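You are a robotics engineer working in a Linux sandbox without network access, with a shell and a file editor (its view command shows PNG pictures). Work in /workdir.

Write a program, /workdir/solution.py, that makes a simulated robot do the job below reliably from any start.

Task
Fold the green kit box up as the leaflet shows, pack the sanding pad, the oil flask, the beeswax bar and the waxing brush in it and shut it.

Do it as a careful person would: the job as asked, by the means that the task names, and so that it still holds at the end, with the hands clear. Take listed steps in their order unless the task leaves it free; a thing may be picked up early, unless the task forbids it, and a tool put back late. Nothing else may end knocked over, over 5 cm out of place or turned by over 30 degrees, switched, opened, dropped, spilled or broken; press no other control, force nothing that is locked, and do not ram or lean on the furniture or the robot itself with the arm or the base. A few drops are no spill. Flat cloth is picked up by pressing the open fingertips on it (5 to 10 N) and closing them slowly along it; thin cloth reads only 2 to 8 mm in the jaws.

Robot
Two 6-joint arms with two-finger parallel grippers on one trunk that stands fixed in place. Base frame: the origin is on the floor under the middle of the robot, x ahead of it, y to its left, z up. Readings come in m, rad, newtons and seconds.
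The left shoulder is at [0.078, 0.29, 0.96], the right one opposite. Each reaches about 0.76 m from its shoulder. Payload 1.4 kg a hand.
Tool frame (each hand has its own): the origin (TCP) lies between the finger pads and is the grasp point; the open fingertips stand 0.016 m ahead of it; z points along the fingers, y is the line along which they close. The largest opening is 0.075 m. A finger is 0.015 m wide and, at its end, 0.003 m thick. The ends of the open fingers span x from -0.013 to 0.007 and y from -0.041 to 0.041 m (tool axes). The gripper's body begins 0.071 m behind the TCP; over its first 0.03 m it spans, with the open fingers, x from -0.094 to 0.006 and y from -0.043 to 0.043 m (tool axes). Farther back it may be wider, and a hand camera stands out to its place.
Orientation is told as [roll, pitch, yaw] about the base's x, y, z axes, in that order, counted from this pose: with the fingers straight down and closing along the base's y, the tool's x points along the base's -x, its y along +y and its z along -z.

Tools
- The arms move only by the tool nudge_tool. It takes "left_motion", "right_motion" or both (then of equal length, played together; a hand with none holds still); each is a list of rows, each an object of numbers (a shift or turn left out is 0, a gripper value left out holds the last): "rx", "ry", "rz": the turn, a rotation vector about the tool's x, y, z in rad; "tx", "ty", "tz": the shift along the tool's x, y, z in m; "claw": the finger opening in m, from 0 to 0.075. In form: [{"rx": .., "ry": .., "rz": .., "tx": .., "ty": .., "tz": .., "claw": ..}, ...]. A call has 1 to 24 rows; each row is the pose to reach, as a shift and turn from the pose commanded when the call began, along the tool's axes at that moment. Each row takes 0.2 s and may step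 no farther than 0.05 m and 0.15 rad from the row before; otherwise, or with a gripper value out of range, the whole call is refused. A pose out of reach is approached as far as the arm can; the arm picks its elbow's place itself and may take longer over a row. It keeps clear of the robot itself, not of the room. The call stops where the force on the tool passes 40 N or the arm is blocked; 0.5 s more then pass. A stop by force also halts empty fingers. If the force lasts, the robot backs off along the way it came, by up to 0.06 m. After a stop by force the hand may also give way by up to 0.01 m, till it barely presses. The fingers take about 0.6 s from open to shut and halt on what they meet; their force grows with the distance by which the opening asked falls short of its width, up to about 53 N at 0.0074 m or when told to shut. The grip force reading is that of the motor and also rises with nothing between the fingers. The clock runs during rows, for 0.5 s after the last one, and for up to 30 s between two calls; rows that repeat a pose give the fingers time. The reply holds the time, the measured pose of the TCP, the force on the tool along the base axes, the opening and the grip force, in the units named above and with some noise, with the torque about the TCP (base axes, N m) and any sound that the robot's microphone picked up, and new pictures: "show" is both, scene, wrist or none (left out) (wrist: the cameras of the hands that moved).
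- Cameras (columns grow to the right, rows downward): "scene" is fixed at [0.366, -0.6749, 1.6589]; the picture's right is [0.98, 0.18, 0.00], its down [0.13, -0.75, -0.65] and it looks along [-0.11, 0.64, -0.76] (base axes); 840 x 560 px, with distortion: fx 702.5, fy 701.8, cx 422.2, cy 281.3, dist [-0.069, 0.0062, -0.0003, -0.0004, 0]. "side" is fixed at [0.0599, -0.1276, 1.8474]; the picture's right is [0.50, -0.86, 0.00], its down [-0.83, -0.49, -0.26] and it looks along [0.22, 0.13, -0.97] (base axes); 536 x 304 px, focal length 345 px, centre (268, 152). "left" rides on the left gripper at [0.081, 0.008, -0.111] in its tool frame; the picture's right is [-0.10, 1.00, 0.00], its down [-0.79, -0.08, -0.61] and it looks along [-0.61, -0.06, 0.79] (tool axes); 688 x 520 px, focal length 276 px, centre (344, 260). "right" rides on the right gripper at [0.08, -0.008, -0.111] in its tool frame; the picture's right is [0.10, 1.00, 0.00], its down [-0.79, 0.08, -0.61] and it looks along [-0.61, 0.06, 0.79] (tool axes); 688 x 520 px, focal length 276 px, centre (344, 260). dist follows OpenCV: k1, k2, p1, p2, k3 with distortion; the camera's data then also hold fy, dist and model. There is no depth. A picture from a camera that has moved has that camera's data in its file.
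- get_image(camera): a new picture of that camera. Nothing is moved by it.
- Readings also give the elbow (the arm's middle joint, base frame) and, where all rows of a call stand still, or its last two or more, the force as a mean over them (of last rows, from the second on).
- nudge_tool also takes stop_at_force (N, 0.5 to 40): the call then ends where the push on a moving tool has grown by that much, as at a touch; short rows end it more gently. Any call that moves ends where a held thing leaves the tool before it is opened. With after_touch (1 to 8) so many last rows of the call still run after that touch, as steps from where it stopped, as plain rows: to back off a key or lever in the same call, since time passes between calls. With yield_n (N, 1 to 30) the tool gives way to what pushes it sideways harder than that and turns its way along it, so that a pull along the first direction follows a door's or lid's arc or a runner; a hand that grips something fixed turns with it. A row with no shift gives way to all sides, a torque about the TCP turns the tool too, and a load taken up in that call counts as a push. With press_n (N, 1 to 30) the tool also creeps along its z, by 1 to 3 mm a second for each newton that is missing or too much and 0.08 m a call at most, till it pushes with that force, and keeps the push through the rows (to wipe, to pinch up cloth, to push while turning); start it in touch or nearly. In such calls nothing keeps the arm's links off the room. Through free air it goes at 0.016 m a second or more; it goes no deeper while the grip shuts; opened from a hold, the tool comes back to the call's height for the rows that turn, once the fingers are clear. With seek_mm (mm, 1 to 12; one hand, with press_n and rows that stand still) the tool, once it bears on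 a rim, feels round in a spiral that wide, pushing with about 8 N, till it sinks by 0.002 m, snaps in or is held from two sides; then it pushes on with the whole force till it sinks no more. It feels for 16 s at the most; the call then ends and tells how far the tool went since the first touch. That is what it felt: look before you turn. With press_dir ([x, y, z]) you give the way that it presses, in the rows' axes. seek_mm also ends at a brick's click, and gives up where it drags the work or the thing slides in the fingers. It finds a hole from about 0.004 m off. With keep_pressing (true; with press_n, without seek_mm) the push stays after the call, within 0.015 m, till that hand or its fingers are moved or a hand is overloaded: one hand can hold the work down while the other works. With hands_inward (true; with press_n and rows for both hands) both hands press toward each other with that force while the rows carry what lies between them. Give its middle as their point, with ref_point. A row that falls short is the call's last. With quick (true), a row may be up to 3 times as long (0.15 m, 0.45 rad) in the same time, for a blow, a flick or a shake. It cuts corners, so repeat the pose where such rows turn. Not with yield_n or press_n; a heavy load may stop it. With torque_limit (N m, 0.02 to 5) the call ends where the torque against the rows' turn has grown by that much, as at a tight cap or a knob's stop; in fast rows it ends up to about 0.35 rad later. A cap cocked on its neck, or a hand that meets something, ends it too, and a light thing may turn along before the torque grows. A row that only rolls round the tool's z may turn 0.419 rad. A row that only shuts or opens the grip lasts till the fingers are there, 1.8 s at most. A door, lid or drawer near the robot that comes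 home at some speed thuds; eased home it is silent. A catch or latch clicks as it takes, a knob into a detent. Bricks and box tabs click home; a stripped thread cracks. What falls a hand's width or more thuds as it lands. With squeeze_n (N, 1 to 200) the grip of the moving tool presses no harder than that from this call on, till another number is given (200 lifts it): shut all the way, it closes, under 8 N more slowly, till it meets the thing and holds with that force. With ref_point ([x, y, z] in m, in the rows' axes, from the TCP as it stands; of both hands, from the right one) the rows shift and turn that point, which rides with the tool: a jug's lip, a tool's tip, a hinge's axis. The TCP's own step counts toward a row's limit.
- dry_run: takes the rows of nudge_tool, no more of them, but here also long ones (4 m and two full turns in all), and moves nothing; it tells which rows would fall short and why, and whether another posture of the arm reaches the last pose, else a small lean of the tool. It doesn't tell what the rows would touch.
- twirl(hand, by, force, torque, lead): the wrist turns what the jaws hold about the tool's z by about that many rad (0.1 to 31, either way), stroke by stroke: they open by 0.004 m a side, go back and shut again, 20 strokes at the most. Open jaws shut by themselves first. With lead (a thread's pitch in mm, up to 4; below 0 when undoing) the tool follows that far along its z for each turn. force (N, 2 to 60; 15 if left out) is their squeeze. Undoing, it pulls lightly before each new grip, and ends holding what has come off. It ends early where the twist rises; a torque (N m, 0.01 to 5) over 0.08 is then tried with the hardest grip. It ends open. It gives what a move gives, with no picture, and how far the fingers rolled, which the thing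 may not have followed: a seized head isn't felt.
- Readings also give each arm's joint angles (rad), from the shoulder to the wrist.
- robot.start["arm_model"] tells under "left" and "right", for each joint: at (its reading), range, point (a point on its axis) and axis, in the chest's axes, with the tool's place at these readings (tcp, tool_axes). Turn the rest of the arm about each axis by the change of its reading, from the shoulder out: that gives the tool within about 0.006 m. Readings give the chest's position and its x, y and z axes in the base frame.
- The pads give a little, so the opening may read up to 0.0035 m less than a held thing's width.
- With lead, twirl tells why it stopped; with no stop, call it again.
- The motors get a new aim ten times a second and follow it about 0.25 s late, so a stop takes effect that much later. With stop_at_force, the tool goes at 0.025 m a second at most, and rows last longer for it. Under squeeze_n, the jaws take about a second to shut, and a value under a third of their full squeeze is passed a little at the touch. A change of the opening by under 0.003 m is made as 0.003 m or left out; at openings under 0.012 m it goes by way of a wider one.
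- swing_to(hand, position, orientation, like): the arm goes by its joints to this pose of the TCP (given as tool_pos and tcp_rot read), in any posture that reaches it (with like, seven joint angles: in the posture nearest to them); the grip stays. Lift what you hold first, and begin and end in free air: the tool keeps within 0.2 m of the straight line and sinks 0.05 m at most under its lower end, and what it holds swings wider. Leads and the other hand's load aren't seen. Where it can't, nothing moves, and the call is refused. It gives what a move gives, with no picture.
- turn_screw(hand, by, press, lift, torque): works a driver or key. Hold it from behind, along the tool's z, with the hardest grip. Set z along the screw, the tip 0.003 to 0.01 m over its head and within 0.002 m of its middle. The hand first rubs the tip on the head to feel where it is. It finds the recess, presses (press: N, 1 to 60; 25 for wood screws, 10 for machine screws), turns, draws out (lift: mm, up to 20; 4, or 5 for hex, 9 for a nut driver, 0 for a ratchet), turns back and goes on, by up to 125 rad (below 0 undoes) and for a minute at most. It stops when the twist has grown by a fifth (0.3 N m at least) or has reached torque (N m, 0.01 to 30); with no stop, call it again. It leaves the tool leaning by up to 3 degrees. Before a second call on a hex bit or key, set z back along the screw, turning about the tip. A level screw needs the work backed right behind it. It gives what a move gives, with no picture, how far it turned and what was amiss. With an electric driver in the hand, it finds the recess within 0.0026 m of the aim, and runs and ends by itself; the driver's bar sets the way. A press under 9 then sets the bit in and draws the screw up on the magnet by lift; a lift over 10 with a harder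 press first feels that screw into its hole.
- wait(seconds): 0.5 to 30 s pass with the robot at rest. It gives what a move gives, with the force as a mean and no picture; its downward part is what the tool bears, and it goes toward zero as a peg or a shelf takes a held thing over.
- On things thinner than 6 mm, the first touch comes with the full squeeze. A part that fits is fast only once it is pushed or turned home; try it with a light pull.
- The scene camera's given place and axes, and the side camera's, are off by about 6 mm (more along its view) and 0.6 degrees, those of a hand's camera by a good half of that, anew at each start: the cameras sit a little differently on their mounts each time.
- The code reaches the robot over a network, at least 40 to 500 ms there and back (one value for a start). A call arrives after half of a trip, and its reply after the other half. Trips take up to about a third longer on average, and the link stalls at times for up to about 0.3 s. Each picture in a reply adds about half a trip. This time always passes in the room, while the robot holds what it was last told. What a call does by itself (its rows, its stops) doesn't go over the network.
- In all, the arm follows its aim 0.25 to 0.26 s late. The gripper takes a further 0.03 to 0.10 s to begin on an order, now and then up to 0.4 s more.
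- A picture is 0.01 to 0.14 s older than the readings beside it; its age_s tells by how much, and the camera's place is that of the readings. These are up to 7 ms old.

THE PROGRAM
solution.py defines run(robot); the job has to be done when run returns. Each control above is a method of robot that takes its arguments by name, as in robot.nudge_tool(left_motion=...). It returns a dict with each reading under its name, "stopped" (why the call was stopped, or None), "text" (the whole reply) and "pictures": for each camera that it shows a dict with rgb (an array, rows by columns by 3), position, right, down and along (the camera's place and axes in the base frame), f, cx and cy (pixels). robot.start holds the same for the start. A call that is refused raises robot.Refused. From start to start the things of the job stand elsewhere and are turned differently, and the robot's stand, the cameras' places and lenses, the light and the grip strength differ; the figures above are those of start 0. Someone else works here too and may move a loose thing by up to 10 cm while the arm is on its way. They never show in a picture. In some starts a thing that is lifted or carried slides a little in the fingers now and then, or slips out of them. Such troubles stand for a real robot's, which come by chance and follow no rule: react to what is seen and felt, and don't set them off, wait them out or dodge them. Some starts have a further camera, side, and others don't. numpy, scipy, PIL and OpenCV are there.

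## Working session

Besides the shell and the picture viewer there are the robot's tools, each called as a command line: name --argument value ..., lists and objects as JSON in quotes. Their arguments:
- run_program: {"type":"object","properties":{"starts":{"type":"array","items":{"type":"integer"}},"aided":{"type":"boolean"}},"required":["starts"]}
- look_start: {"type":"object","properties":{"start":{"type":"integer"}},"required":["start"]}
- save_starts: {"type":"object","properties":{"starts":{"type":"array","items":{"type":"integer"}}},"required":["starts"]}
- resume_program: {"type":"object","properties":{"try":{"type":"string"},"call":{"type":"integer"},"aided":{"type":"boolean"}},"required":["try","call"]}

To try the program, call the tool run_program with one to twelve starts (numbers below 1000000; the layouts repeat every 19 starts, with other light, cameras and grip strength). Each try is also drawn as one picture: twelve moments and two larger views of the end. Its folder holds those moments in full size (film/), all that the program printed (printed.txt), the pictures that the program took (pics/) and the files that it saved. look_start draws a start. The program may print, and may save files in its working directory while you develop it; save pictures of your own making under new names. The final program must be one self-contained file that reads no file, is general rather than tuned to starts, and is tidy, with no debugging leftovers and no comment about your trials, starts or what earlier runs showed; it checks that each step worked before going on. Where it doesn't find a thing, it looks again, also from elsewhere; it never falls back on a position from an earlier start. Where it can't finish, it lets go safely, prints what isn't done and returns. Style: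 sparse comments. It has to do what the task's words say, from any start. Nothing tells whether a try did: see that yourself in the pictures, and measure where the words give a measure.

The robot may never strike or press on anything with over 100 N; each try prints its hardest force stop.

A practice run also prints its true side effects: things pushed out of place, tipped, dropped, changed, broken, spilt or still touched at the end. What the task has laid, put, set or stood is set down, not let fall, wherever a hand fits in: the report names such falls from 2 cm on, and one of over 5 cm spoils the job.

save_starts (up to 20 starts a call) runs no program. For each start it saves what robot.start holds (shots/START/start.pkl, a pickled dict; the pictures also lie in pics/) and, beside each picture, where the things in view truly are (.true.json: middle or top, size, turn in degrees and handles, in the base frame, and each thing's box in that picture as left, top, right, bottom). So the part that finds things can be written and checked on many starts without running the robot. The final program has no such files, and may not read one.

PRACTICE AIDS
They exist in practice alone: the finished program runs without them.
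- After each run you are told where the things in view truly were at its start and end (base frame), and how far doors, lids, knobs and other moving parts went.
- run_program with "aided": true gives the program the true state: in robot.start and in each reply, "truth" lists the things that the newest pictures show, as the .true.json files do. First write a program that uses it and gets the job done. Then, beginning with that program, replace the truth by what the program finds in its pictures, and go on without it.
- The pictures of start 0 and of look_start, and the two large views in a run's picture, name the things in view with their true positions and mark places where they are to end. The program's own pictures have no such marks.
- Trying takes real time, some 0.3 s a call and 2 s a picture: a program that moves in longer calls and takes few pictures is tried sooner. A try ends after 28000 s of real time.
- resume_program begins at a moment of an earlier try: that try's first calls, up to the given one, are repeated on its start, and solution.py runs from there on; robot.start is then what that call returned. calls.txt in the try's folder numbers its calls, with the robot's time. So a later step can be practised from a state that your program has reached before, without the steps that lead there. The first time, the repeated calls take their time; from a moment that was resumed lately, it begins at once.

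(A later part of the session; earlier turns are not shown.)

run_program --starts '[117,130,133,134,135,136,137,138,139,140,141,142]' --aided true

```text
start 117: the program ran to its end; ended at 1341 s after 894 calls; force stops 0; side effects: none; picture: runs/057_start117/film.png
truly, at the start (base frame, m): green kit box middle [0.442, 0.1, 0.741], turned 171.0 degrees; sanding pad middle [0.408, -0.318, 0.749], turned -165.0 degrees; green kit box inside top [0.442, 0.098, 0.743], turned 171.0 degrees; oil flask middle [0.565, -0.262, 0.749], turned -95.0 degrees; beeswax bar middle [0.713, -0.293, 0.749], turned -4.0 degrees; waxing brush middle [0.376, -0.245, 0.749], turned -156.0 degrees; green kit box right back ear middle [0.309, 0.021, 0.741], turned to 0.0 degrees (shut 90.0, open 0.0); green kit box right side middle [0.325, 0.119, 0.741], turned to -0.0 degrees (shut 90.0, open 0.0); green kit box lid flap middle [0.395, -0.183, 0.741], turned to 0.0 degrees (shut 90.0, open 0.0); green kit box right lid wing middle [0.304, -0.079, 0.741], turned to 0.0 degrees (shut 90.0, open 0.0); green kit box back wall middle [0.426, 0.001, 0.741], turned to -0.0 degrees (shut 90.0, open 0.0); green kit box lid middle [0.41, -0.094, 0.741], turned to 0.0 degrees (shut 90.0, open 0.0); green kit box right front ear middle [0.342, 0.218, 0.741], turned to -0.0 degrees (shut 90.0, open 0.0); green kit box left lid wing middle [0.515, -0.114, 0.741], turned to 0.0 degrees (shut 90.0, open 0.0); green kit box front wall middle [0.459, 0.199, 0.741], turned to -0.0 degrees (shut 90.0, open 0.0); green kit box wall top middle [0.463, 0.229, 0.741], turned to -0.0 degrees (shut 90.0, open 0.0)
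truly, at the end (base frame, m): green kit box right lid wing middle [0.34, 0.139, 0.771], turned to 89.5 degrees (shut 90.0, open 0.0); green kit box right side middle [0.336, 0.144, 0.768], turned to 89.7 degrees (shut 90.0, open 0.0); green kit box lid middle [0.427, 0.137, 0.791], turned to 94.7 degrees (shut 90.0, open 0.0); green kit box back wall middle [0.428, 0.069, 0.768], turned to 87.8 degrees (shut 90.0, open 0.0); green kit box wall top middle [0.427, 0.215, 0.795], turned to 81.9 degrees (shut 90.0, open 0.0); green kit box lid flap middle [0.427, 0.207, 0.766], turned to 85.1 degrees (shut 90.0, open 0.0); green kit box inner wall middle [0.427, 0.211, 0.769], turned to 97.2 degrees (shut 90.0, open 0.0); green kit box front wall middle [0.427, 0.219, 0.768], turned to 89.5 degrees (shut 90.0, open 0.0); green kit box left lid wing middle [0.512, 0.14, 0.771], turned to 97.8 degrees (shut 90.0, open 0.0); green kit box left side middle [0.519, 0.145, 0.768], turned to 89.7 degrees (shut 90.0, open 0.0); duster middle [0.477, 0.471, 0.759], its own corners [[0.452, 0.508, 0.741], [0.437, 0.419, 0.741], [0.508, 0.457, 0.741], [0.573, 0.507, 0.748]], 21% lying open
truly, parts that move: green kit box right back ear turns from 90 (shut) to 0 (open) degrees: 0 at the start, -26.3 to 161.9 on the way, 89.5 at the end; green kit box right side turns from 90 (shut) to 0 (open) degrees: -0 at the start, -0 to 146 on the way, 89.7 at the end; green kit box lid flap turns from 90 (shut) to 0 (open) degrees: 0 at the start, -10.8 to 119.9 on the way, 85.1 at the end; green kit box right lid wing turns from 90 (shut) to 0 (open) degrees: 0 at the start, 0 to 168 on the way, 89.5 at the end; green kit box back wall turns from 90 (shut) to 0 (open) degrees: -0 at the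 start, -0.9 to 90.5 on the way, 87.8 at the end; green kit box lid turns from 90 (shut) to 0 (open) degrees: 0 at the start, -0.7 to 94.8 on the way, 94.7 at the end; green kit box right front ear turns from 90 (shut) to 0 (open) degrees: -0 at the start, -26.3 to 161.9 on the way, 89.6 at the end; green kit box left lid wing turns from 90 (shut) to 0 (open) degrees: 0 at the start, 0 to 172 on the way, 97.8 at the end

start 130: the program ran to its end; ended at 1285 s after 859 calls; force stops 0; side effects: none; picture: runs/057_start130/film.png
truly, at the start (base frame, m): green kit box middle [0.344, 0.096, 0.741], turned 163.0 degrees; sanding pad middle [0.392, -0.228, 0.749], turned 89.0 degrees; green kit box inside top [0.344, 0.095, 0.743], turned 163.0 degrees; oil flask middle [0.488, -0.267, 0.749], turned -106.0 degrees; beeswax bar middle [0.492, -0.154, 0.749], turned 177.0 degrees; waxing brush middle [0.274, -0.25, 0.749], turned -110.0 degrees; green kit box back wall middle [0.315, 0.0, 0.741], turned to -0.0 degrees (shut 90.0, open 0.0); green kit box right back ear middle [0.202, 0.035, 0.741], turned to 0.0 degrees (shut 90.0, open 0.0); green kit box right side middle [0.231, 0.131, 0.741], turned to -0.0 degrees (shut 90.0, open 0.0); green kit box lid middle [0.287, -0.091, 0.741], turned to -0.0 degrees (shut 90.0, open 0.0); green kit box right lid wing middle [0.184, -0.063, 0.741], turned to 0.0 degrees (shut 90.0, open 0.0); green kit box left back ear middle [0.428, -0.034, 0.741], turned to 0.0 degrees (shut 90.0, open 0.0); green kit box front wall middle [0.374, 0.193, 0.741], turned to -0.0 degrees (shut 90.0, open 0.0); green kit box left side middle [0.457, 0.062, 0.741], turned to -0.0 degrees (shut 90.0, open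 0.0); green kit box right front ear middle [0.261, 0.226, 0.741], turned to -0.0 degrees (shut 90.0, open 0.0); green kit box left lid wing middle [0.389, -0.126, 0.741], turned to 0.0 degrees (shut 90.0, open 0.0)
truly, at the end (base frame, m): green kit box inside top [0.389, 0.174, 0.743], turned 176.0 degrees; green kit box right side middle [0.297, 0.183, 0.768], turned to 89.7 degrees (shut 90.0, open 0.0); green kit box right lid wing middle [0.301, 0.178, 0.771], turned to 88.5 degrees (shut 90.0, open 0.0); green kit box wall top middle [0.394, 0.247, 0.795], turned to 84.0 degrees (shut 90.0, open 0.0); green kit box lid middle [0.388, 0.169, 0.791], turned to 94.9 degrees (shut 90.0, open 0.0); green kit box inner wall middle [0.394, 0.243, 0.769], turned to 95.2 degrees (shut 90.0, open 0.0); green kit box front wall middle [0.394, 0.25, 0.768], turned to 89.5 degrees (shut 90.0, open 0.0); green kit box lid flap middle [0.393, 0.238, 0.766], turned to 84.9 degrees (shut 90.0, open 0.0); green kit box back wall middle [0.383, 0.101, 0.768], turned to 87.8 degrees (shut 90.0, open 0.0); green kit box left lid wing middle [0.475, 0.165, 0.771], turned to 91.0 degrees (shut 90.0, open 0.0); green kit box left side middle [0.48, 0.169, 0.768], turned to 89.7 degrees (shut 90.0, open 0.0); duster middle [0.377, 0.471, 0.759], its own corners [[0.352, 0.508, 0.741], [0.337, 0.419, 0.741], [0.408, 0.457, 0.741], [0.473, 0.507, 0.748]], 21% lying open; tray middle [0.58, 0.47, 0.754], turned -90.0 degrees
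truly, parts that move: green kit box back wall turns from 90 (shut) to 0 (open) degrees: -0 at the start, -0.7 to 90.5 on the way, 87.8 at the end; green kit box right back ear turns from 90 (shut) to 0 (open) degrees: 0 at the start, -13.2 to 162.4 on the way, 89.7 at the end; green kit box right side turns from 90 (shut) to 0 (open) degrees: -0 at the start, -0 to 141.2 on the way, 89.7 at the end; green kit box lid turns from 90 (shut) to 0 (open) degrees: -0 at the start, -2.2 to 94.9 on the way, 94.9 at the end; green kit box right lid wing turns from 90 (shut) to 0 (open) degrees: 0 at the start, 0 to 166.4 on the way, 88.5 at the end; green kit box left back ear turns from 90 (shut) to 0 (open) degrees: 0 at the start, -16.2 to 157.9 on the way, 89.7 at the end; green kit box front wall turns from 90 (shut) to 0 (open) degrees: -0 at the start, -0.1 to 91.1 on the way, 89.5 at the end; green kit box left side turns from 90 (shut) to 0 (open) degrees: -0 at the start, -0 to 142.2 on the way, 89.7 at the end

start 133: the program ran to its end; ended at 1590 s after 824 calls; force stops 0; side effects: none; picture: runs/057_start133/film.png
truly, at the start (base frame, m): green kit box middle [0.372, 0.185, 0.741], turned 178.0 degrees; sanding pad middle [0.345, -0.188, 0.749], turned 46.0 degrees; green kit box inside top [0.372, 0.183, 0.743], turned 178.0 degrees; oil flask middle [0.447, -0.19, 0.749], turned -93.0 degrees; beeswax bar middle [0.565, -0.154, 0.749], turned -83.0 degrees; waxing brush middle [0.233, -0.119, 0.749], turned 127.0 degrees; green kit box back wall middle [0.369, 0.084, 0.741], turned to -0.0 degrees (shut 90.0, open 0.0); green kit box right side middle [0.254, 0.189, 0.741], turned to -0.0 degrees (shut 90.0, open 0.0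); green kit box front wall middle [0.376, 0.286, 0.741], turned to -0.0 degrees (shut 90.0, open 0.0); green kit box wall top middle [0.377, 0.316, 0.741], turned to -0.0 degrees (shut 90.0, open 0.0); green kit box left side middle [0.49, 0.181, 0.741], turned to -0.0 degrees (shut 90.0, open 0.0); green kit box right back ear middle [0.251, 0.089, 0.741], turned to 0.0 degrees (shut 90.0, open 0.0); green kit box right front ear middle [0.258, 0.289, 0.741], turned to -0.0 degrees (shut 90.0, open 0.0); green kit box inner wall middle [0.378, 0.345, 0.741], turned to -0.0 degrees (shut 90.0, open 0.0); green kit box left back ear middle [0.487, 0.081, 0.741], turned to 0.0 degrees (shut 90.0, open 0.0); green kit box left front ear middle [0.494, 0.281, 0.741], turned to -0.0 degrees (shut 90.0, open 0.0)
truly, at the end (base frame, m): green kit box middle [0.379, 0.181, 0.741], turned 179.0 degrees; green kit box right side middle [0.287, 0.184, 0.768], turned to 89.8 degrees (shut 90.0, open 0.0); green kit box right lid wing middle [0.293, 0.179, 0.771], turned to 93.0 degrees (shut 90.0, open 0.0); green kit box wall top middle [0.381, 0.252, 0.795], turned to 84.4 degrees (shut 90.0, open 0.0); green kit box lid middle [0.379, 0.174, 0.791], turned to 94.9 degrees (shut 90.0, open 0.0); green kit box inner wall middle [0.381, 0.248, 0.769], turned to 94.8 degrees (shut 90.0, open 0.0); green kit box front wall middle [0.381, 0.255, 0.768], turned to 89.5 degrees (shut 90.0, open 0.0); green kit box lid flap middle [0.38, 0.244, 0.766], turned to 84.8 degrees (shut 90.0, open 0.0); green kit box back wall middle [0.377, 0.106, 0.768], turned to 87.8 degrees (shut 90.0, open 0.0); green kit box left side middle [0.47, 0.179, 0.768], turned to 89.8 degrees (shut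 90.0, open 0.0); duster middle [0.327, 0.571, 0.759], its own corners [[0.302, 0.608, 0.741], [0.287, 0.519, 0.741], [0.358, 0.557, 0.741], [0.423, 0.607, 0.748]], 21% lying open; leaflet middle [0.637, 0.117, 0.873], turned -90.0 degrees; tray middle [0.53, 0.57, 0.754], turned -90.0 degrees
truly, parts that move: green kit box back wall turns from 90 (shut) to 0 (open) degrees: -0 at the start, -0.3 to 90.5 on the way, 87.8 at the end; green kit box right side turns from 90 (shut) to 0 (open) degrees: -0 at the start, -0 to 142.5 on the way, 89.8 at the end; green kit box front wall turns from 90 (shut) to 0 (open) degrees: -0 at the start, -0.1 to 90.6 on the way, 89.5 at the end; green kit box wall top turns from 90 (shut) to 0 (open) degrees: -0 at the start, -0 to 88.1 on the way, 84.4 at the end; green kit box left side turns from 90 (shut) to 0 (open) degrees: -0 at the start, -0 to 141.3 on the way, 89.8 at the end; green kit box right back ear turns from 90 (shut) to 0 (open) degrees: 0 at the start, -15.9 to 163.2 on the way, 89.7 at the end; green kit box right front ear turns from 90 (shut) to 0 (open) degrees: -0 at the start, -15.9 to 161.4 on the way, 89.6 at the end; green kit box inner wall turns from 90 (shut) to 0 (open) degrees: -0 at the start, -0.1 to 124.5 on the way, 94.8 at the end

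start 134: the program ran to its end; ended at 1593 s after 1036 calls; force stops 3, the hardest at 40 N; side effects: none; picture: runs/057_start134/film.png
truly, at the start (base frame, m): green kit box middle [0.389, 0.067, 0.741], turned -161.0 degrees; sanding pad middle [0.278, -0.318, 0.749], turned -23.0 degrees; green kit box inside top [0.389, 0.065, 0.743], turned -161.0 degrees; oil flask middle [0.539, -0.292, 0.749], turned -16.0 degrees; beeswax bar middle [0.702, -0.311, 0.749], turned 175.0 degrees; waxing brush middle [0.277, -0.243, 0.749], turned -13.0 degrees; green kit box right side middle [0.277, 0.029, 0.741], turned to -0.0 degrees (shut 90.0, open 0.0); green kit box right front ear middle [0.245, 0.124, 0.741], turned to -0.0 degrees (shut 90.0, open 0.0); green kit box right back ear middle [0.309, -0.066, 0.741], turned to 0.0 degrees (shut 90.0, open 0.0); green kit box front wall middle [0.356, 0.162, 0.741], turned to -0.0 degrees (shut 90.0, open 0.0); green kit box back wall middle [0.421, -0.029, 0.741], turned to -0.0 degrees (shut 90.0, open 0.0); green kit box right lid wing middle [0.351, -0.156, 0.741], turned to 0.0 degrees (shut 90.0, open 0.0); green kit box wall top middle [0.347, 0.191, 0.741], turned to -0.0 degrees (shut 90.0, open 0.0); green kit box inner wall middle [0.337, 0.219, 0.741], turned to -0.0 degrees (shut 90.0, open 0.0); green kit box lid flap middle [0.48, -0.205, 0.741], turned to 0.0 degrees (shut 90.0, open 0.0); green kit box lid middle [0.451, -0.119, 0.741], turned to 0.0 degrees (shut 90.0, open 0.0)
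truly, at the end (base frame, m): green kit box right lid wing middle [0.314, 0.124, 0.771], turned to 89.0 degrees (shut 90.0, open 0.0); green kit box right side middle [0.31, 0.128, 0.768], turned to 89.7 degrees (shut 90.0, open 0.0); green kit box lid middle [0.401, 0.122, 0.791], turned to 94.9 degrees (shut 90.0, open 0.0); green kit box back wall middle [0.402, 0.054, 0.768], turned to 87.8 degrees (shut 90.0, open 0.0); green kit box wall top middle [0.401, 0.2, 0.795], turned to 83.6 degrees (shut 90.0, open 0.0); green kit box lid flap middle [0.401, 0.192, 0.766], turned to 84.8 degrees (shut 90.0, open 0.0); green kit box inner wall middle [0.401, 0.196, 0.769], turned to 95.6 degrees (shut 90.0, open 0.0); green kit box front wall middle [0.401, 0.203, 0.768], turned to 89.5 degrees (shut 90.0, open 0.0); green kit box left side middle [0.493, 0.13, 0.768], turned to 89.7 degrees (shut 90.0, open 0.0); leaflet middle [0.691, 0.055, 0.873], turned -90.0 degrees; duster middle [0.377, 0.471, 0.759], its own corners [[0.352, 0.508, 0.741], [0.337, 0.419, 0.741], [0.408, 0.457, 0.741], [0.473, 0.507, 0.748]], 21% lying open
truly, parts that move: green kit box right side turns from 90 (shut) to 0 (open) degrees: -0 at the start, -0 to 142.4 on the way, 89.7 at the end; green kit box right front ear turns from 90 (shut) to 0 (open) degrees: -0 at the start, -16.4 to 160.2 on the way, 89.6 at the end; green kit box right back ear turns from 90 (shut) to 0 (open) degrees: 0 at the start, -16.3 to 162.9 on the way, 89.7 at the end; green kit box front wall turns from 90 (shut) to 0 (open) degrees: -0 at the start, -0.1 to 90.8 on the way, 89.5 at the end; green kit box back wall turns from 90 (shut) to 0 (open) degrees: -0 at the start, -1.2 to 90.5 on the way, 87.8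 at the end; green kit box right lid wing turns from 90 (shut) to 0 (open) degrees: 0 at the start, 0 to 166.7 on the way, 89 at the end; green kit box wall top turns from 90 (shut) to 0 (open) degrees: -0 at the start, -0 to 87 on the way, 83.6 at the end; green kit box inner wall turns from 90 (shut) to 0 (open) degrees: -0 at the start, -0 to 125.4 on the way, 95.6 at the end

start 135: the program ran to its end; ended at 1522 s after 937 calls; force stops 1, the hardest at 40 N; side effects: none; picture: runs/057_start135/film.png
truly, at the start (base frame, m): green kit box middle [0.373, 0.142, 0.741], turned 163.0 degrees; sanding pad middle [0.223, -0.193, 0.749], turned -21.0 degrees; green kit box inside top [0.372, 0.141, 0.743], turned 163.0 degrees; oil flask middle [0.319, -0.263, 0.749], turned -15.0 degrees; beeswax bar middle [0.652, -0.262, 0.749], turned -147.0 degrees; waxing brush middle [0.446, -0.191, 0.749], turned -17.0 degrees; green kit box right back ear middle [0.231, 0.081, 0.741], turned to 0.0 degrees (shut 90.0, open 0.0); green kit box back wall middle [0.343, 0.046, 0.741], turned to -0.0 degrees (shut 90.0, open 0.0); green kit box right lid wing middle [0.212, -0.017, 0.741], turned to 0.0 degrees (shut 90.0, open 0.0); green kit box lid middle [0.315, -0.045, 0.741], turned to 0.0 degrees (shut 90.0, open 0.0); green kit box lid flap middle [0.288, -0.132, 0.741], turned to 0.0 degrees (shut 90.0, open 0.0); green kit box right side middle [0.26, 0.177, 0.741], turned to -0.0 degrees (shut 90.0, open 0.0); green kit box left lid wing middle [0.417, -0.08, 0.741], turned to 0.0 degrees (shut 90.0, open 0.0); green kit box left back ear middle [0.456, 0.012, 0.741], turned to 0.0 degrees (shut 90.0, open 0.0); green kit box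 left side middle [0.486, 0.108, 0.741], turned to -0.0 degrees (shut 90.0, open 0.0); green kit box right front ear middle [0.289, 0.272, 0.741], turned to -0.0 degrees (shut 90.0, open 0.0)
truly, at the end (base frame, m): green kit box inside top [0.391, 0.182, 0.743], turned -178.0 degrees; green kit box right lid wing middle [0.304, 0.176, 0.771], turned to 90.4 degrees (shut 90.0, open 0.0); green kit box right side middle [0.299, 0.181, 0.768], turned to 89.7 degrees (shut 90.0, open 0.0); green kit box lid middle [0.391, 0.177, 0.791], turned to 94.9 degrees (shut 90.0, open 0.0); green kit box back wall middle [0.393, 0.108, 0.768], turned to 87.8 degrees (shut 90.0, open 0.0); green kit box wall top middle [0.388, 0.255, 0.795], turned to 83.6 degrees (shut 90.0, open 0.0); green kit box lid flap middle [0.389, 0.246, 0.766], turned to 84.9 degrees (shut 90.0, open 0.0); green kit box inner wall middle [0.388, 0.251, 0.769], turned to 95.6 degrees (shut 90.0, open 0.0); green kit box front wall middle [0.388, 0.258, 0.768], turned to 89.5 degrees (shut 90.0, open 0.0); green kit box left side middle [0.482, 0.186, 0.768], turned to 89.7 degrees (shut 90.0, open 0.0); duster middle [0.327, 0.471, 0.759], its own corners [[0.302, 0.508, 0.741], [0.287, 0.419, 0.741], [0.358, 0.457, 0.741], [0.423, 0.507, 0.748]], 21% lying open; leaflet middle [0.654, 0.026, 0.873], turned -90.0 degrees
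truly, parts that move: green kit box right back ear turns from 90 (shut) to 0 (open) degrees: 0 at the start, -18.9 to 161.6 on the way, 89.7 at the end; green kit box back wall turns from 90 (shut) to 0 (open) degrees: -0 at the start, -0.6 to 90.5 on the way, 87.8 at the end; green kit box right lid wing turns from 90 (shut) to 0 (open) degrees: 0 at the start, 0 to 165.6 on the way, 90.4 at the end; green kit box lid turns from 90 (shut) to 0 (open) degrees: 0 at the start, -0.8 to 94.9 on the way, 94.9 at the end; green kit box lid flap turns from 90 (shut) to 0 (open) degrees: 0 at the start, -10.4 to 122 on the way, 84.9 at the end; green kit box right side turns from 90 (shut) to 0 (open) degrees: -0 at the start, -0 to 143.8 on the way, 89.7 at the end; green kit box left lid wing turns from 90 (shut) to 0 (open) degrees: 0 at the start, 0 to 170.7 on the way, 95 at the end; green kit box left back ear turns from 90 (shut) to 0 (open) degrees: 0 at the start, -10.7 to 158.8 on the way, 89.7 at the end

start 136: the program ran to its end; ended at 1076 s after 635 calls; force stops 4, the hardest at 45 N; side effects: care box lid is still touched; picture: runs/057_start136/film.png
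truly, at the start (base frame, m): green kit box middle [0.442, 0.1, 0.741], turned 171.0 degrees; sanding pad middle [0.408, -0.318, 0.749], turned -165.0 degrees; green kit box inside top [0.442, 0.098, 0.743], turned 171.0 degrees; oil flask middle [0.565, -0.262, 0.749], turned -95.0 degrees; beeswax bar middle [0.713, -0.293, 0.749], turned -4.0 degrees; waxing brush middle [0.376, -0.245, 0.749], turned -156.0 degrees; green kit box right side middle [0.325, 0.119, 0.741], turned to -0.0 degrees (shut 90.0, open 0.0); green kit box right back ear middle [0.309, 0.021, 0.741], turned to 0.0 degrees (shut 90.0, open 0.0); green kit box lid flap middle [0.395, -0.183, 0.741], turned to 0.0 degrees (shut 90.0, open 0.0); green kit box back wall middle [0.426, 0.001, 0.741], turned to -0.0 degrees (shut 90.0, open 0.0); green kit box right front ear middle [0.342, 0.218, 0.741], turned to -0.0 degrees (shut 90.0, open 0.0); green kit box right lid wing middle [0.304, -0.079, 0.741], turned to 0.0 degrees (shut 90.0, open 0.0); green kit box front wall middle [0.459, 0.199, 0.741], turned to -0.0 degrees (shut 90.0, open 0.0); green kit box lid middle [0.41, -0.094, 0.741], turned to 0.0 degrees (shut 90.0, open 0.0); green kit box wall top middle [0.463, 0.229, 0.741], turned to -0.0 degrees (shut 90.0, open 0.0); green kit box left lid wing middle [0.515, -0.114, 0.741], turned to 0.0 degrees (shut 90.0, open 0.0)
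truly, at the end (base frame, m): green kit box middle [0.455, 0.157, 0.765], turned -168.0 degrees; green kit box inside top [0.456, 0.155, 0.766], turned -168.0 degrees; oil flask middle [0.565, -0.262, 0.749], turned -95.0 degrees; beeswax bar middle [0.713, -0.293, 0.749], turned -4.0 degrees; green kit box lid middle [0.495, -0.033, 0.741], turned to 4.6 degrees (shut 90.0, open 0.0); green kit box back wall middle [0.475, 0.061, 0.744], turned to 10.7 degrees (shut 90.0, open 0.0); green kit box right back ear middle [0.41, 0.067, 0.772], turned to 83.3 degrees (shut 90.0, open 0.0); green kit box left back ear middle [0.533, 0.091, 0.771], turned to 79.6 degrees (shut 90.0, open 0.0); green kit box right lid wing middle [0.391, -0.058, 0.745], turned to 10.4 degrees (shut 90.0, open 0.0); green kit box left lid wing middle [0.598, -0.015, 0.75], turned to 25.6 degrees (shut 90.0, open 0.0); green kit box left side middle [0.547, 0.168, 0.791], turned to 88.8 degrees (shut 90.0, open 0.0); green kit box lid flap middle [0.513, -0.121, 0.747], turned to 15.4 degrees (shut 90.0, open 0.0); green kit box right side middle [0.366, 0.131, 0.791], turned to 88.8 degrees (shut 90.0, open 0.0); green kit box wall top middle [0.444, 0.21, 0.836], turned to 82.7 degrees (shut 90.0, open 0.0); green kit box inner wall middle [0.444, 0.213, 0.81], turned to 96.5 degrees (shut 90.0, open 0.0); green kit box front wall middle [0.442, 0.22, 0.811], turned to 89.5 degrees (shut 90.0, open 0.0)
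truly, parts that move: green kit box right side turns from 90 (shut) to 0 (open) degrees: -0 at the start, -0 to 146.3 on the way, 88.8 at the end; green kit box right back ear turns from 90 (shut) to 0 (open) degrees: 0 at the start, -26.4 to 161.4 on the way, 83.3 at the end; green kit box lid flap turns from 90 (shut) to 0 (open) degrees: 0 at the start, 0 to 43.5 on the way, 15.4 at the end; green kit box back wall turns from 90 (shut) to 0 (open) degrees: -0 at the start, -0.9 to 75.6 on the way, 10.7 at the end; green kit box right front ear turns from 90 (shut) to 0 (open) degrees: -0 at the start, -26.4 to 159.7 on the way, 89.6 at the end; green kit box right lid wing turns from 90 (shut) to 0 (open) degrees: 0 at the start, 0 to 30.3 on the way, 10.4 at the end; green kit box front wall turns from 90 (shut) to 0 (open) degrees: -0 at the start, -0.1 to 92.2 on the way, 89.5 at the end; green kit box lid turns from 90 (shut) to 0 (open) degrees: 0 at the start, -0.2 to 28 on the way, 4.6 at the end
TROUBLE no way to lift the left wing

start 137: the program ran to its end; ended at 1489 s after 878 calls; force stops 3, the hardest at 40 N; side effects: none; picture: runs/057_start137/film.png
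truly, at the start (base frame, m): green kit box middle [0.442, 0.198, 0.741], turned -167.0 degrees; sanding pad middle [0.433, -0.169, 0.749], turned -91.0 degrees; green kit box inside top [0.442, 0.196, 0.743], turned -167.0 degrees; oil flask middle [0.363, -0.162, 0.749], turned 93.0 degrees; beeswax bar middle [0.303, -0.041, 0.749], turned 80.0 degrees; waxing brush middle [0.542, -0.179, 0.749], turned -126.0 degrees; green kit box right side middle [0.327, 0.171, 0.741], turned to -0.0 degrees (shut 90.0, open 0.0); green kit box right back ear middle [0.35, 0.074, 0.741], turned to 0.0 degrees (shut 90.0, open 0.0); green kit box right front ear middle [0.304, 0.269, 0.741], turned to -0.0 degrees (shut 90.0, open 0.0); green kit box back wall middle [0.465, 0.1, 0.741], turned to -0.0 degrees (shut 90.0, open 0.0); green kit box right lid wing middle [0.383, -0.021, 0.741], turned to 0.0 degrees (shut 90.0, open 0.0); green kit box lid flap middle [0.507, -0.082, 0.741], turned to 0.0 degrees (shut 90.0, open 0.0); green kit box front wall middle [0.419, 0.296, 0.741], turned to -0.0 degrees (shut 90.0, open 0.0); green kit box lid middle [0.487, 0.007, 0.741], turned to 0.0 degrees (shut 90.0, open 0.0); green kit box wall top middle [0.412, 0.325, 0.741], turned to -0.0 degrees (shut 90.0, open 0.0); green kit box inner wall middle [0.406, 0.354, 0.741], turned to -0.0 degrees (shut 90.0, open 0.0)
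truly, at the end (base frame, m): green kit box middle [0.408, 0.192, 0.741], turned -179.0 degrees; beeswax bar middle [0.382, 0.285, 0.749], turned -179.0 degrees; green kit box right lid wing middle [0.322, 0.187, 0.771], turned to 92.4 degrees (shut 90.0, open 0.0); green kit box right side middle [0.316, 0.192, 0.768], turned to 89.8 degrees (shut 90.0, open 0.0); green kit box lid middle [0.408, 0.185, 0.791], turned to 94.9 degrees (shut 90.0, open 0.0); green kit box back wall middle [0.409, 0.117, 0.768], turned to 87.8 degrees (shut 90.0, open 0.0); green kit box wall top middle [0.407, 0.264, 0.795], turned to 81.2 degrees (shut 90.0, open 0.0); green kit box lid flap middle [0.407, 0.255, 0.766], turned to 84.9 degrees (shut 90.0, open 0.0); green kit box inner wall middle [0.407, 0.26, 0.769], turned to 98.0 degrees (shut 90.0, open 0.0); green kit box front wall middle [0.407, 0.267, 0.768], turned to 89.5 degrees (shut 90.0, open 0.0); green kit box left lid wing middle [0.493, 0.189, 0.771], turned to 95.8 degrees (shut 90.0, open 0.0); green kit box left side middle [0.499, 0.193, 0.768], turned to 89.8 degrees (shut 90.0, open 0.0); leaflet middle [0.73, 0.101, 0.873], turned -88.0 degrees
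truly, parts that move: green kit box right side turns from 90 (shut) to 0 (open) degrees: -0 at the start, -0 to 145.9 on the way, 89.8 at the end; green kit box right back ear turns from 90 (shut) to 0 (open) degrees: 0 at the start, -25.1 to 162.8 on the way, 89.7 at the end; green kit box right front ear turns from 90 (shut) to 0 (open) degrees: -0 at the start, -25.1 to 159.1 on the way, 89.6 at the end; green kit box back wall turns from 90 (shut) to 0 (open) degrees: -0 at the start, -1.1 to 90.5 on the way, 87.8 at the end; green kit box right lid wing turns from 90 (shut) to 0 (open) degrees: 0 at the start, 0 to 169.3 on the way, 92.4 at the end; green kit box lid flap turns from 90 (shut) to 0 (open) degrees: 0 at the start, 0 to 118.1 on the way, 84.9 at the end; green kit box front wall turns from 90 (shut) to 0 (open) degrees: -0 at the start, -0.1 to 90.7 on the way, 89.5 at the end; green kit box lid turns from 90 (shut) to 0 (open) degrees: 0 at the start, -1.3 to 94.9 on the way, 94.9 at the end

start 138: the program ran to its end; ended at 1527 s after 908 calls; force stops 1, the hardest at 40 N; side effects: none; picture: runs/057_start138/film.png
truly, at the start (base frame, m): green kit box middle [0.353, 0.142, 0.741], turned -154.0 degrees; sanding pad middle [0.322, -0.219, 0.749], turned -75.0 degrees; green kit box inside top [0.353, 0.14, 0.743], turned -154.0 degrees; oil flask middle [0.504, -0.224, 0.749], turned 3.0 degrees; beeswax bar middle [0.629, -0.2, 0.749], turned 66.0 degrees; waxing brush middle [0.276, -0.141, 0.749], turned -10.0 degrees; green kit box right side middle [0.247, 0.09, 0.741], turned to -0.0 degrees (shut 90.0, open 0.0); green kit box right lid wing middle [0.345, -0.084, 0.741], turned to 0.0 degrees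 (shut 90.0, open 0.0); green kit box lid flap middle [0.479, -0.116, 0.741], turned to 0.0 degrees (shut 90.0, open 0.0); green kit box right front ear middle [0.203, 0.18, 0.741], turned to -0.0 degrees (shut 90.0, open 0.0); green kit box right back ear middle [0.291, 0.0, 0.741], turned to 0.0 degrees (shut 90.0, open 0.0); green kit box front wall middle [0.308, 0.232, 0.741], turned to -0.0 degrees (shut 90.0, open 0.0); green kit box back wall middle [0.397, 0.052, 0.741], turned to -0.0 degrees (shut 90.0, open 0.0); green kit box wall top middle [0.295, 0.259, 0.741], turned to -0.0 degrees (shut 90.0, open 0.0); green kit box lid middle [0.439, -0.034, 0.741], turned to -0.0 degrees (shut 90.0, open 0.0); green kit box inner wall middle [0.282, 0.286, 0.741], turned to -0.0 degrees (shut 90.0, open 0.0)
truly, at the end (base frame, m): green kit box right lid wing middle [0.325, 0.152, 0.772], turned to 91.5 degrees (shut 90.0, open 0.0); green kit box right side middle [0.32, 0.157, 0.768], turned to 89.7 degrees (shut 90.0, open 0.0); green kit box lid middle [0.411, 0.157, 0.792], turned to 94.1 degrees (shut 90.0, open 0.0); green kit box back wall middle [0.417, 0.089, 0.768], turned to 87.7 degrees (shut 90.0, open 0.0); green kit box wall top middle [0.405, 0.234, 0.795], turned to 84.2 degrees (shut 90.0, open 0.0); green kit box lid flap middle [0.406, 0.226, 0.768], turned to 85.7 degrees (shut 90.0, open 0.0); green kit box inner wall middle [0.406, 0.231, 0.769], turned to 95.0 degrees (shut 90.0, open 0.0); green kit box front wall middle [0.405, 0.238, 0.768], turned to 89.5 degrees (shut 90.0, open 0.0); green kit box left side middle [0.502, 0.171, 0.768], turned to 89.7 degrees (shut 90.0, open 0.0); leaflet middle [0.688, 0.134, 0.873], turned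 -92.0 degrees; duster middle [0.377, 0.521, 0.759], its own corners [[0.352, 0.558, 0.741], [0.337, 0.469, 0.741], [0.408, 0.507, 0.741], [0.473, 0.557, 0.748]], 21% lying open
truly, parts that move: green kit box right side turns from 90 (shut) to 0 (open) degrees: -0 at the start, -0 to 144.1 on the way, 89.7 at the end; green kit box right lid wing turns from 90 (shut) to 0 (open) degrees: 0 at the start, 0 to 166.4 on the way, 91.5 at the end; green kit box lid flap turns from 90 (shut) to 0 (open) degrees: 0 at the start, -9.9 to 115.7 on the way, 85.7 at the end; green kit box right front ear turns from 90 (shut) to 0 (open) degrees: -0 at the start, -20.5 to 159.1 on the way, 89.6 at the end; green kit box right back ear turns from 90 (shut) to 0 (open) degrees: 0 at the start, -20.5 to 161.7 on the way, 89.5 at the end; green kit box front wall turns from 90 (shut) to 0 (open) degrees: -0 at the start, -0.1 to 90.5 on the way, 89.5 at the end; green kit box back wall turns from 90 (shut) to 0 (open) degrees: -0 at the start, -1.6 to 90.5 on the way, 87.7 at the end; green kit box wall top turns from 90 (shut) to 0 (open) degrees: -0 at the start, -0 to 87.9 on the way, 84.2 at the end

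start 139: the program ran to its end; ended at 1498 s after 917 calls; force stops 1, the hardest at 40 N; side effects: none; picture: runs/057_start139/film.png
truly, at the start (base frame, m): green kit box middle [0.44, 0.203, 0.741], turned 144.0 degrees; sanding pad middle [0.43, -0.247, 0.749], turned 2.0 degrees; green kit box inside top [0.439, 0.201, 0.743], turned 144.0 degrees; oil flask middle [0.571, -0.108, 0.749], turned -18.0 degrees; beeswax bar middle [0.403, -0.154, 0.749], turned -118.0 degrees; waxing brush middle [0.322, -0.165, 0.749], turned -4.0 degrees; green kit box right back ear middle [0.286, 0.19, 0.741], turned to 0.0 degrees (shut 90.0, open 0.0); green kit box back wall middle [0.382, 0.121, 0.741], turned to -0.0 degrees (shut 90.0, open 0.0); green kit box right side middle [0.344, 0.272, 0.741], turned to 0.0 degrees (shut 90.0, open 0.0); green kit box right lid wing middle [0.237, 0.103, 0.741], turned to 0.0 degrees (shut 90.0, open 0.0); green kit box lid middle [0.326, 0.043, 0.741], turned to -0.0 degrees (shut 90.0, open 0.0); green kit box right front ear middle [0.403, 0.353, 0.741], turned to -0.0 degrees (shut 90.0, open 0.0); green kit box front wall middle [0.499, 0.285, 0.741], turned to -0.0 degrees (shut 90.0, open 0.0); green kit box left back ear middle [0.478, 0.053, 0.741], turned to 0.0 degrees (shut 90.0, open 0.0); green kit box left side middle [0.536, 0.134, 0.741], turned to -0.0 degrees (shut 90.0, open 0.0); green kit box wall top middle [0.516, 0.309, 0.741], turned to -0.0 degrees (shut 90.0, open 0.0)
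truly, at the end (base frame, m): green kit box right lid wing middle [0.326, 0.135, 0.771], turned to 90.1 degrees (shut 90.0, open 0.0); green kit box right side middle [0.321, 0.139, 0.768], turned to 89.7 degrees (shut 90.0, open 0.0); green kit box lid middle [0.413, 0.135, 0.791], turned to 94.8 degrees (shut 90.0, open 0.0); green kit box back wall middle [0.415, 0.066, 0.768], turned to 87.8 degrees (shut 90.0, open 0.0); green kit box wall top middle [0.411, 0.213, 0.795], turned to 82.4 degrees (shut 90.0, open 0.0); green kit box lid flap middle [0.411, 0.204, 0.766], turned to 85.0 degrees (shut 90.0, open 0.0); green kit box inner wall middle [0.411, 0.209, 0.769], turned to 96.8 degrees (shut 90.0, open 0.0); green kit box front wall middle [0.411, 0.216, 0.768], turned to 89.5 degrees (shut 90.0, open 0.0); green kit box left lid wing middle [0.5, 0.139, 0.771], turned to 90.2 degrees (shut 90.0, open 0.0); green kit box left side middle [0.504, 0.144, 0.768], turned to 89.7 degrees (shut 90.0, open 0.0)
truly, parts that move: green kit box right back ear turns from 90 (shut) to 0 (open) degrees: 0 at the start, -25 to 162.6 on the way, 89.5 at the end; green kit box back wall turns from 90 (shut) to 0 (open) degrees: -0 at the start, -1.8 to 90.5 on the way, 87.8 at the end; green kit box right side turns from 90 (shut) to 0 (open) degrees: 0 at the start, 0 to 145.9 on the way, 89.7 at the end; green kit box right lid wing turns from 90 (shut) to 0 (open) degrees: 0 at the start, 0 to 167 on the way, 90.1 at the end; green kit box lid turns from 90 (shut) to 0 (open) degrees: -0 at the start, -0.9 to 94.9 on the way, 94.8 at the end; green kit box right front ear turns from 90 (shut) to 0 (open) degrees: -0 at the start, -25.1 to 160.8 on the way, 89.6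 at the end; green kit box front wall turns from 90 (shut) to 0 (open) degrees: -0 at the start, -0.1 to 90.7 on the way, 89.5 at the end; green kit box left back ear turns from 90 (shut) to 0 (open) degrees: 0 at the start, -21.7 to 157.6 on the way, 89.5 at the end

start 140: the program ran to its end; ended at 1551 s after 985 calls; force stops 1, the hardest at 40 N; side effects: none; picture: runs/057_start140/film.png
truly, at the start (base frame, m): green kit box middle [0.386, 0.179, 0.741], turned 151.0 degrees; sanding pad middle [0.377, -0.147, 0.749], turned 83.0 degrees; green kit box inside top [0.385, 0.178, 0.743], turned 151.0 degrees; oil flask middle [0.529, -0.164, 0.749], turned -71.0 degrees; beeswax bar middle [0.598, -0.224, 0.749], turned 81.0 degrees; waxing brush middle [0.298, -0.181, 0.749], turned 121.0 degrees; green kit box right back ear middle [0.235, 0.149, 0.741], turned to 0.0 degrees (shut 90.0, open 0.0); green kit box right lid wing middle [0.196, 0.056, 0.741], turned to 0.0 degrees (shut 90.0, open 0.0); green kit box back wall middle [0.338, 0.091, 0.741], turned to -0.0 degrees (shut 90.0, open 0.0); green kit box lid middle [0.291, 0.007, 0.741], turned to -0.0 degrees (shut 90.0, open 0.0); green kit box right side middle [0.283, 0.236, 0.741], turned to 0.0 degrees (shut 90.0, open 0.0); green kit box lid flap middle [0.247, -0.072, 0.741], turned to 0.0 degrees (shut 90.0, open 0.0); green kit box left back ear middle [0.441, 0.035, 0.741], turned to 0.0 degrees (shut 90.0, open 0.0); green kit box left lid wing middle [0.384, -0.047, 0.741], turned to 0.0 degrees (shut 90.0, open 0.0); green kit box right front ear middle [0.331, 0.324, 0.741], turned to -0.0 degrees (shut 90.0, open 0.0); green kit box front wall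 middle [0.435, 0.267, 0.741], turned to -0.0 degrees (shut 90.0, open 0.0)
truly, at the end (base frame, m): green kit box right lid wing middle [0.319, 0.145, 0.771], turned to 89.5 degrees (shut 90.0, open 0.0); green kit box right side middle [0.315, 0.15, 0.768], turned to 89.7 degrees (shut 90.0, open 0.0); green kit box lid middle [0.406, 0.144, 0.791], turned to 94.8 degrees (shut 90.0, open 0.0); green kit box back wall middle [0.407, 0.076, 0.768], turned to 87.8 degrees (shut 90.0, open 0.0); green kit box wall top middle [0.405, 0.222, 0.795], turned to 82.5 degrees (shut 90.0, open 0.0); green kit box lid flap middle [0.405, 0.214, 0.766], turned to 84.9 degrees (shut 90.0, open 0.0); green kit box inner wall middle [0.405, 0.218, 0.769], turned to 96.7 degrees (shut 90.0, open 0.0); green kit box front wall middle [0.405, 0.225, 0.768], turned to 89.5 degrees (shut 90.0, open 0.0); green kit box left side middle [0.498, 0.152, 0.768], turned to 89.7 degrees (shut 90.0, open 0.0); leaflet middle [0.703, 0.066, 0.873], turned -90.0 degrees; duster middle [0.377, 0.521, 0.759], its own corners [[0.352, 0.558, 0.741], [0.337, 0.469, 0.741], [0.408, 0.507, 0.741], [0.473, 0.557, 0.748]], 21% lying open
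truly, parts that move: green kit box right back ear turns from 90 (shut) to 0 (open) degrees: 0 at the start, -19.2 to 162.7 on the way, 89.5 at the end; green kit box right lid wing turns from 90 (shut) to 0 (open) degrees: 0 at the start, 0 to 166.9 on the way, 89.5 at the end; green kit box back wall turns from 90 (shut) to 0 (open) degrees: -0 at the start, -1.4 to 90.5 on the way, 87.8 at the end; green kit box lid turns from 90 (shut) to 0 (open) degrees: -0 at the start, -0.9 to 94.9 on the way, 94.8 at the end; green kit box right side turns from 90 (shut) to 0 (open) degrees: 0 at the start, 0 to 143.8 on the way, 89.7 at the end; green kit box lid flap turns from 90 (shut) to 0 (open) degrees: 0 at the start, -11.2 to 122 on the way, 84.9 at the end; green kit box left back ear turns from 90 (shut) to 0 (open) degrees: 0 at the start, -16.7 to 157 on the way, 89.5 at the end; green kit box left lid wing turns from 90 (shut) to 0 (open) degrees: 0 at the start, 0 to 170.2 on the way, 92.4 at the end

start 141: the program ran to its end; ended at 1728 s after 1020 calls; force stops 0; side effects: none; picture: runs/057_start141/film.png
truly, at the start (base frame, m): green kit box middle [0.351, 0.25, 0.741], turned 162.0 degrees; sanding pad middle [0.255, -0.12, 0.749], turned -44.0 degrees; green kit box inside top [0.35, 0.248, 0.743], turned 162.0 degrees; oil flask middle [0.434, -0.17, 0.749], turned -100.0 degrees; beeswax bar middle [0.344, -0.137, 0.749], turned 62.0 degrees; waxing brush middle [0.531, -0.189, 0.749], turned -47.0 degrees; green kit box lid middle [0.29, 0.063, 0.741], turned to 0.0 degrees (shut 90.0, open 0.0); green kit box lid flap middle [0.262, -0.024, 0.741], turned to 0.0 degrees (shut 90.0, open 0.0); green kit box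 right lid wing middle [0.187, 0.093, 0.741], turned to 0.0 degrees (shut 90.0, open 0.0); green kit box back wall middle [0.319, 0.154, 0.741], turned to -0.0 degrees (shut 90.0, open 0.0); green kit box right back ear middle [0.207, 0.191, 0.741], turned to 0.0 degrees (shut 90.0, open 0.0); green kit box left lid wing middle [0.391, 0.027, 0.741], turned to 0.0 degrees (shut 90.0, open 0.0); green kit box left back ear middle [0.432, 0.118, 0.741], turned to 0.0 degrees (shut 90.0, open 0.0); green kit box right side middle [0.238, 0.286, 0.741], turned to -0.0 degrees (shut 90.0, open 0.0); green kit box left side middle [0.463, 0.213, 0.741], turned to -0.0 degrees (shut 90.0, open 0.0); green kit box front wall middle [0.382, 0.345, 0.741], turned to -0.0 degrees (shut 90.0, open 0.0)
truly, at the end (base frame, m): green kit box middle [0.362, 0.148, 0.741], turned -179.0 degrees; green kit box wall top middle [0.361, 0.219, 0.795], turned to 83.9 degrees (shut 90.0, open 0.0); green kit box right side middle [0.271, 0.147, 0.768], turned to 89.7 degrees (shut 90.0, open 0.0); green kit box right lid wing middle [0.276, 0.142, 0.771], turned to 91.4 degrees (shut 90.0, open 0.0); green kit box inner wall middle [0.361, 0.215, 0.769], turned to 95.2 degrees (shut 90.0, open 0.0); green kit box front wall middle [0.361, 0.222, 0.768], turned to 89.5 degrees (shut 90.0, open 0.0); green kit box lid flap middle [0.362, 0.21, 0.766], turned to 85.0 degrees (shut 90.0, open 0.0); green kit box lid middle [0.362, 0.141, 0.791], turned to 94.8 degrees (shut 90.0, open 0.0); green kit box back wall middle [0.363, 0.073, 0.768], turned to 87.8 degrees (shut 90.0, open 0.0); green kit box left lid wing middle [0.45, 0.144, 0.771], turned to 89.1 degrees (shut 90.0, open 0.0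); green kit box left side middle [0.454, 0.149, 0.768], turned to 89.7 degrees (shut 90.0, open 0.0); duster middle [0.327, 0.571, 0.759], its own corners [[0.302, 0.608, 0.741], [0.287, 0.519, 0.741], [0.358, 0.557, 0.741], [0.423, 0.607, 0.748]], 21% lying open; leaflet middle [0.642, 0.12, 0.873], turned -90.0 degrees
truly, parts that move: green kit box lid turns from 90 (shut) to 0 (open) degrees: 0 at the start, -0.7 to 94.9 on the way, 94.8 at the end; green kit box lid flap turns from 90 (shut) to 0 (open) degrees: 0 at the start, -9.7 to 121.5 on the way, 85 at the end; green kit box right lid wing turns from 90 (shut) to 0 (open) degrees: 0 at the start, 0 to 169.6 on the way, 91.4 at the end; green kit box back wall turns from 90 (shut) to 0 (open) degrees: -0 at the start, -1.6 to 90.5 on the way, 87.8 at the end; green kit box right back ear turns from 90 (shut) to 0 (open) degrees: 0 at the start, -26.9 to 162.4 on the way, 89.5 at the end; green kit box left lid wing turns from 90 (shut) to 0 (open) degrees: 0 at the start, 0 to 165.3 on the way, 89.1 at the end; green kit box left back ear turns from 90 (shut) to 0 (open) degrees: 0 at the start, -20 to 157.2 on the way, 89.5 at the end; green kit box right side turns from 90 (shut) to 0 (open) degrees: -0 at the start, -0 to 146.4 on the way, 89.7 at the end

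start 142: the program ran to its end; ended at 1284 s after 924 calls; force stops 1, the hardest at 40 N; side effects: none; picture: runs/057_start142/film.png
truly, at the start (base frame, m): green kit box middle [0.392, 0.052, 0.741], turned -176.0 degrees; sanding pad middle [0.306, -0.353, 0.749], turned 162.0 degrees; green kit box inside top [0.392, 0.051, 0.743], turned -176.0 degrees; oil flask middle [0.409, -0.303, 0.749], turned 18.0 degrees; beeswax bar middle [0.517, -0.34, 0.749], turned 102.0 degrees; waxing brush middle [0.247, -0.269, 0.749], turned -41.0 degrees; green kit box right side middle [0.274, 0.043, 0.741], turned to -0.0 degrees (shut 90.0, open 0.0); green kit box right back ear middle [0.282, -0.057, 0.741], turned to 0.0 degrees (shut 90.0, open 0.0); green kit box back wall middle [0.4, -0.048, 0.741], turned to -0.0 degrees (shut 90.0, open 0.0); green kit box right front ear middle [0.267, 0.143, 0.741], turned to -0.0 degrees (shut 90.0, open 0.0); green kit box right lid wing middle [0.301, -0.155, 0.741], turned to 0.0 degrees (shut 90.0, open 0.0); green kit box lid flap middle [0.414, -0.234, 0.741], turned to 0.0 degrees (shut 90.0, open 0.0); green kit box front wall middle [0.384, 0.153, 0.741], turned to -0.0 degrees (shut 90.0, open 0.0); green kit box lid middle [0.407, -0.143, 0.741], turned to 0.0 degrees (shut 90.0, open 0.0); green kit box wall top middle [0.382, 0.183, 0.741], turned to -0.0 degrees (shut 90.0, open 0.0); green kit box inner wall middle [0.38, 0.212, 0.741], turned to -0.0 degrees (shut 90.0, open 0.0)
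truly, at the end (base frame, m): green kit box lid middle [0.38, 0.122, 0.791], turned to 94.9 degrees (shut 90.0, open 0.0); green kit box right lid wing middle [0.292, 0.124, 0.771], turned to 88.1 degrees (shut 90.0, open 0.0); green kit box right side middle [0.289, 0.129, 0.768], turned to 89.7 degrees (shut 90.0, open 0.0); green kit box wall top middle [0.38, 0.2, 0.795], turned to 85.2 degrees (shut 90.0, open 0.0); green kit box inner wall middle [0.38, 0.196, 0.769], turned to 94.0 degrees (shut 90.0, open 0.0); green kit box lid flap middle [0.38, 0.191, 0.766], turned to 84.8 degrees (shut 90.0, open 0.0); green kit box back wall middle [0.38, 0.054, 0.768], turned to 87.8 degrees (shut 90.0, open 0.0); green kit box front wall middle [0.38, 0.203, 0.768], turned to 89.5 degrees (shut 90.0, open 0.0); green kit box left side middle [0.472, 0.128, 0.768], turned to 89.7 degrees (shut 90.0, open 0.0); duster middle [0.327, 0.421, 0.759], its own corners [[0.302, 0.458, 0.741], [0.287, 0.369, 0.741], [0.358, 0.407, 0.741], [0.423, 0.457, 0.748]], 21% lying open; leaflet middle [0.643, -0.03, 0.873], turned -90.0 degrees; tray middle [0.53, 0.42, 0.754], turned -90.0 degrees
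truly, parts that move: green kit box right side turns from 90 (shut) to 0 (open) degrees: -0 at the start, -0 to 144.1 on the way, 89.7 at the end; green kit box right back ear turns from 90 (shut) to 0 (open) degrees: 0 at the start, -19.4 to 162.3 on the way, 89.7 at the end; green kit box back wall turns from 90 (shut) to 0 (open) degrees: -0 at the start, -2.7 to 90.5 on the way, 87.8 at the end; green kit box right front ear turns from 90 (shut) to 0 (open) degrees: -0 at the start, -19.5 to 158.7 on the way, 89.6 at the end; green kit box right lid wing turns from 90 (shut) to 0 (open) degrees: 0 at the start, 0 to 156.4 on the way, 88.1 at the end; green kit box lid flap turns from 90 (shut) to 0 (open) degrees: 0 at the start, 0 to 106.8 on the way, 84.8 at the end; green kit box front wall turns from 90 (shut) to 0 (open) degrees: -0 at the start, -0.1 to 92.3 on the way, 89.5 at the end; green kit box lid turns from 90 (shut) to 0 (open) degrees: 0 at the start, -0.2 to 94.9 on the way, 94.9 at the end
```

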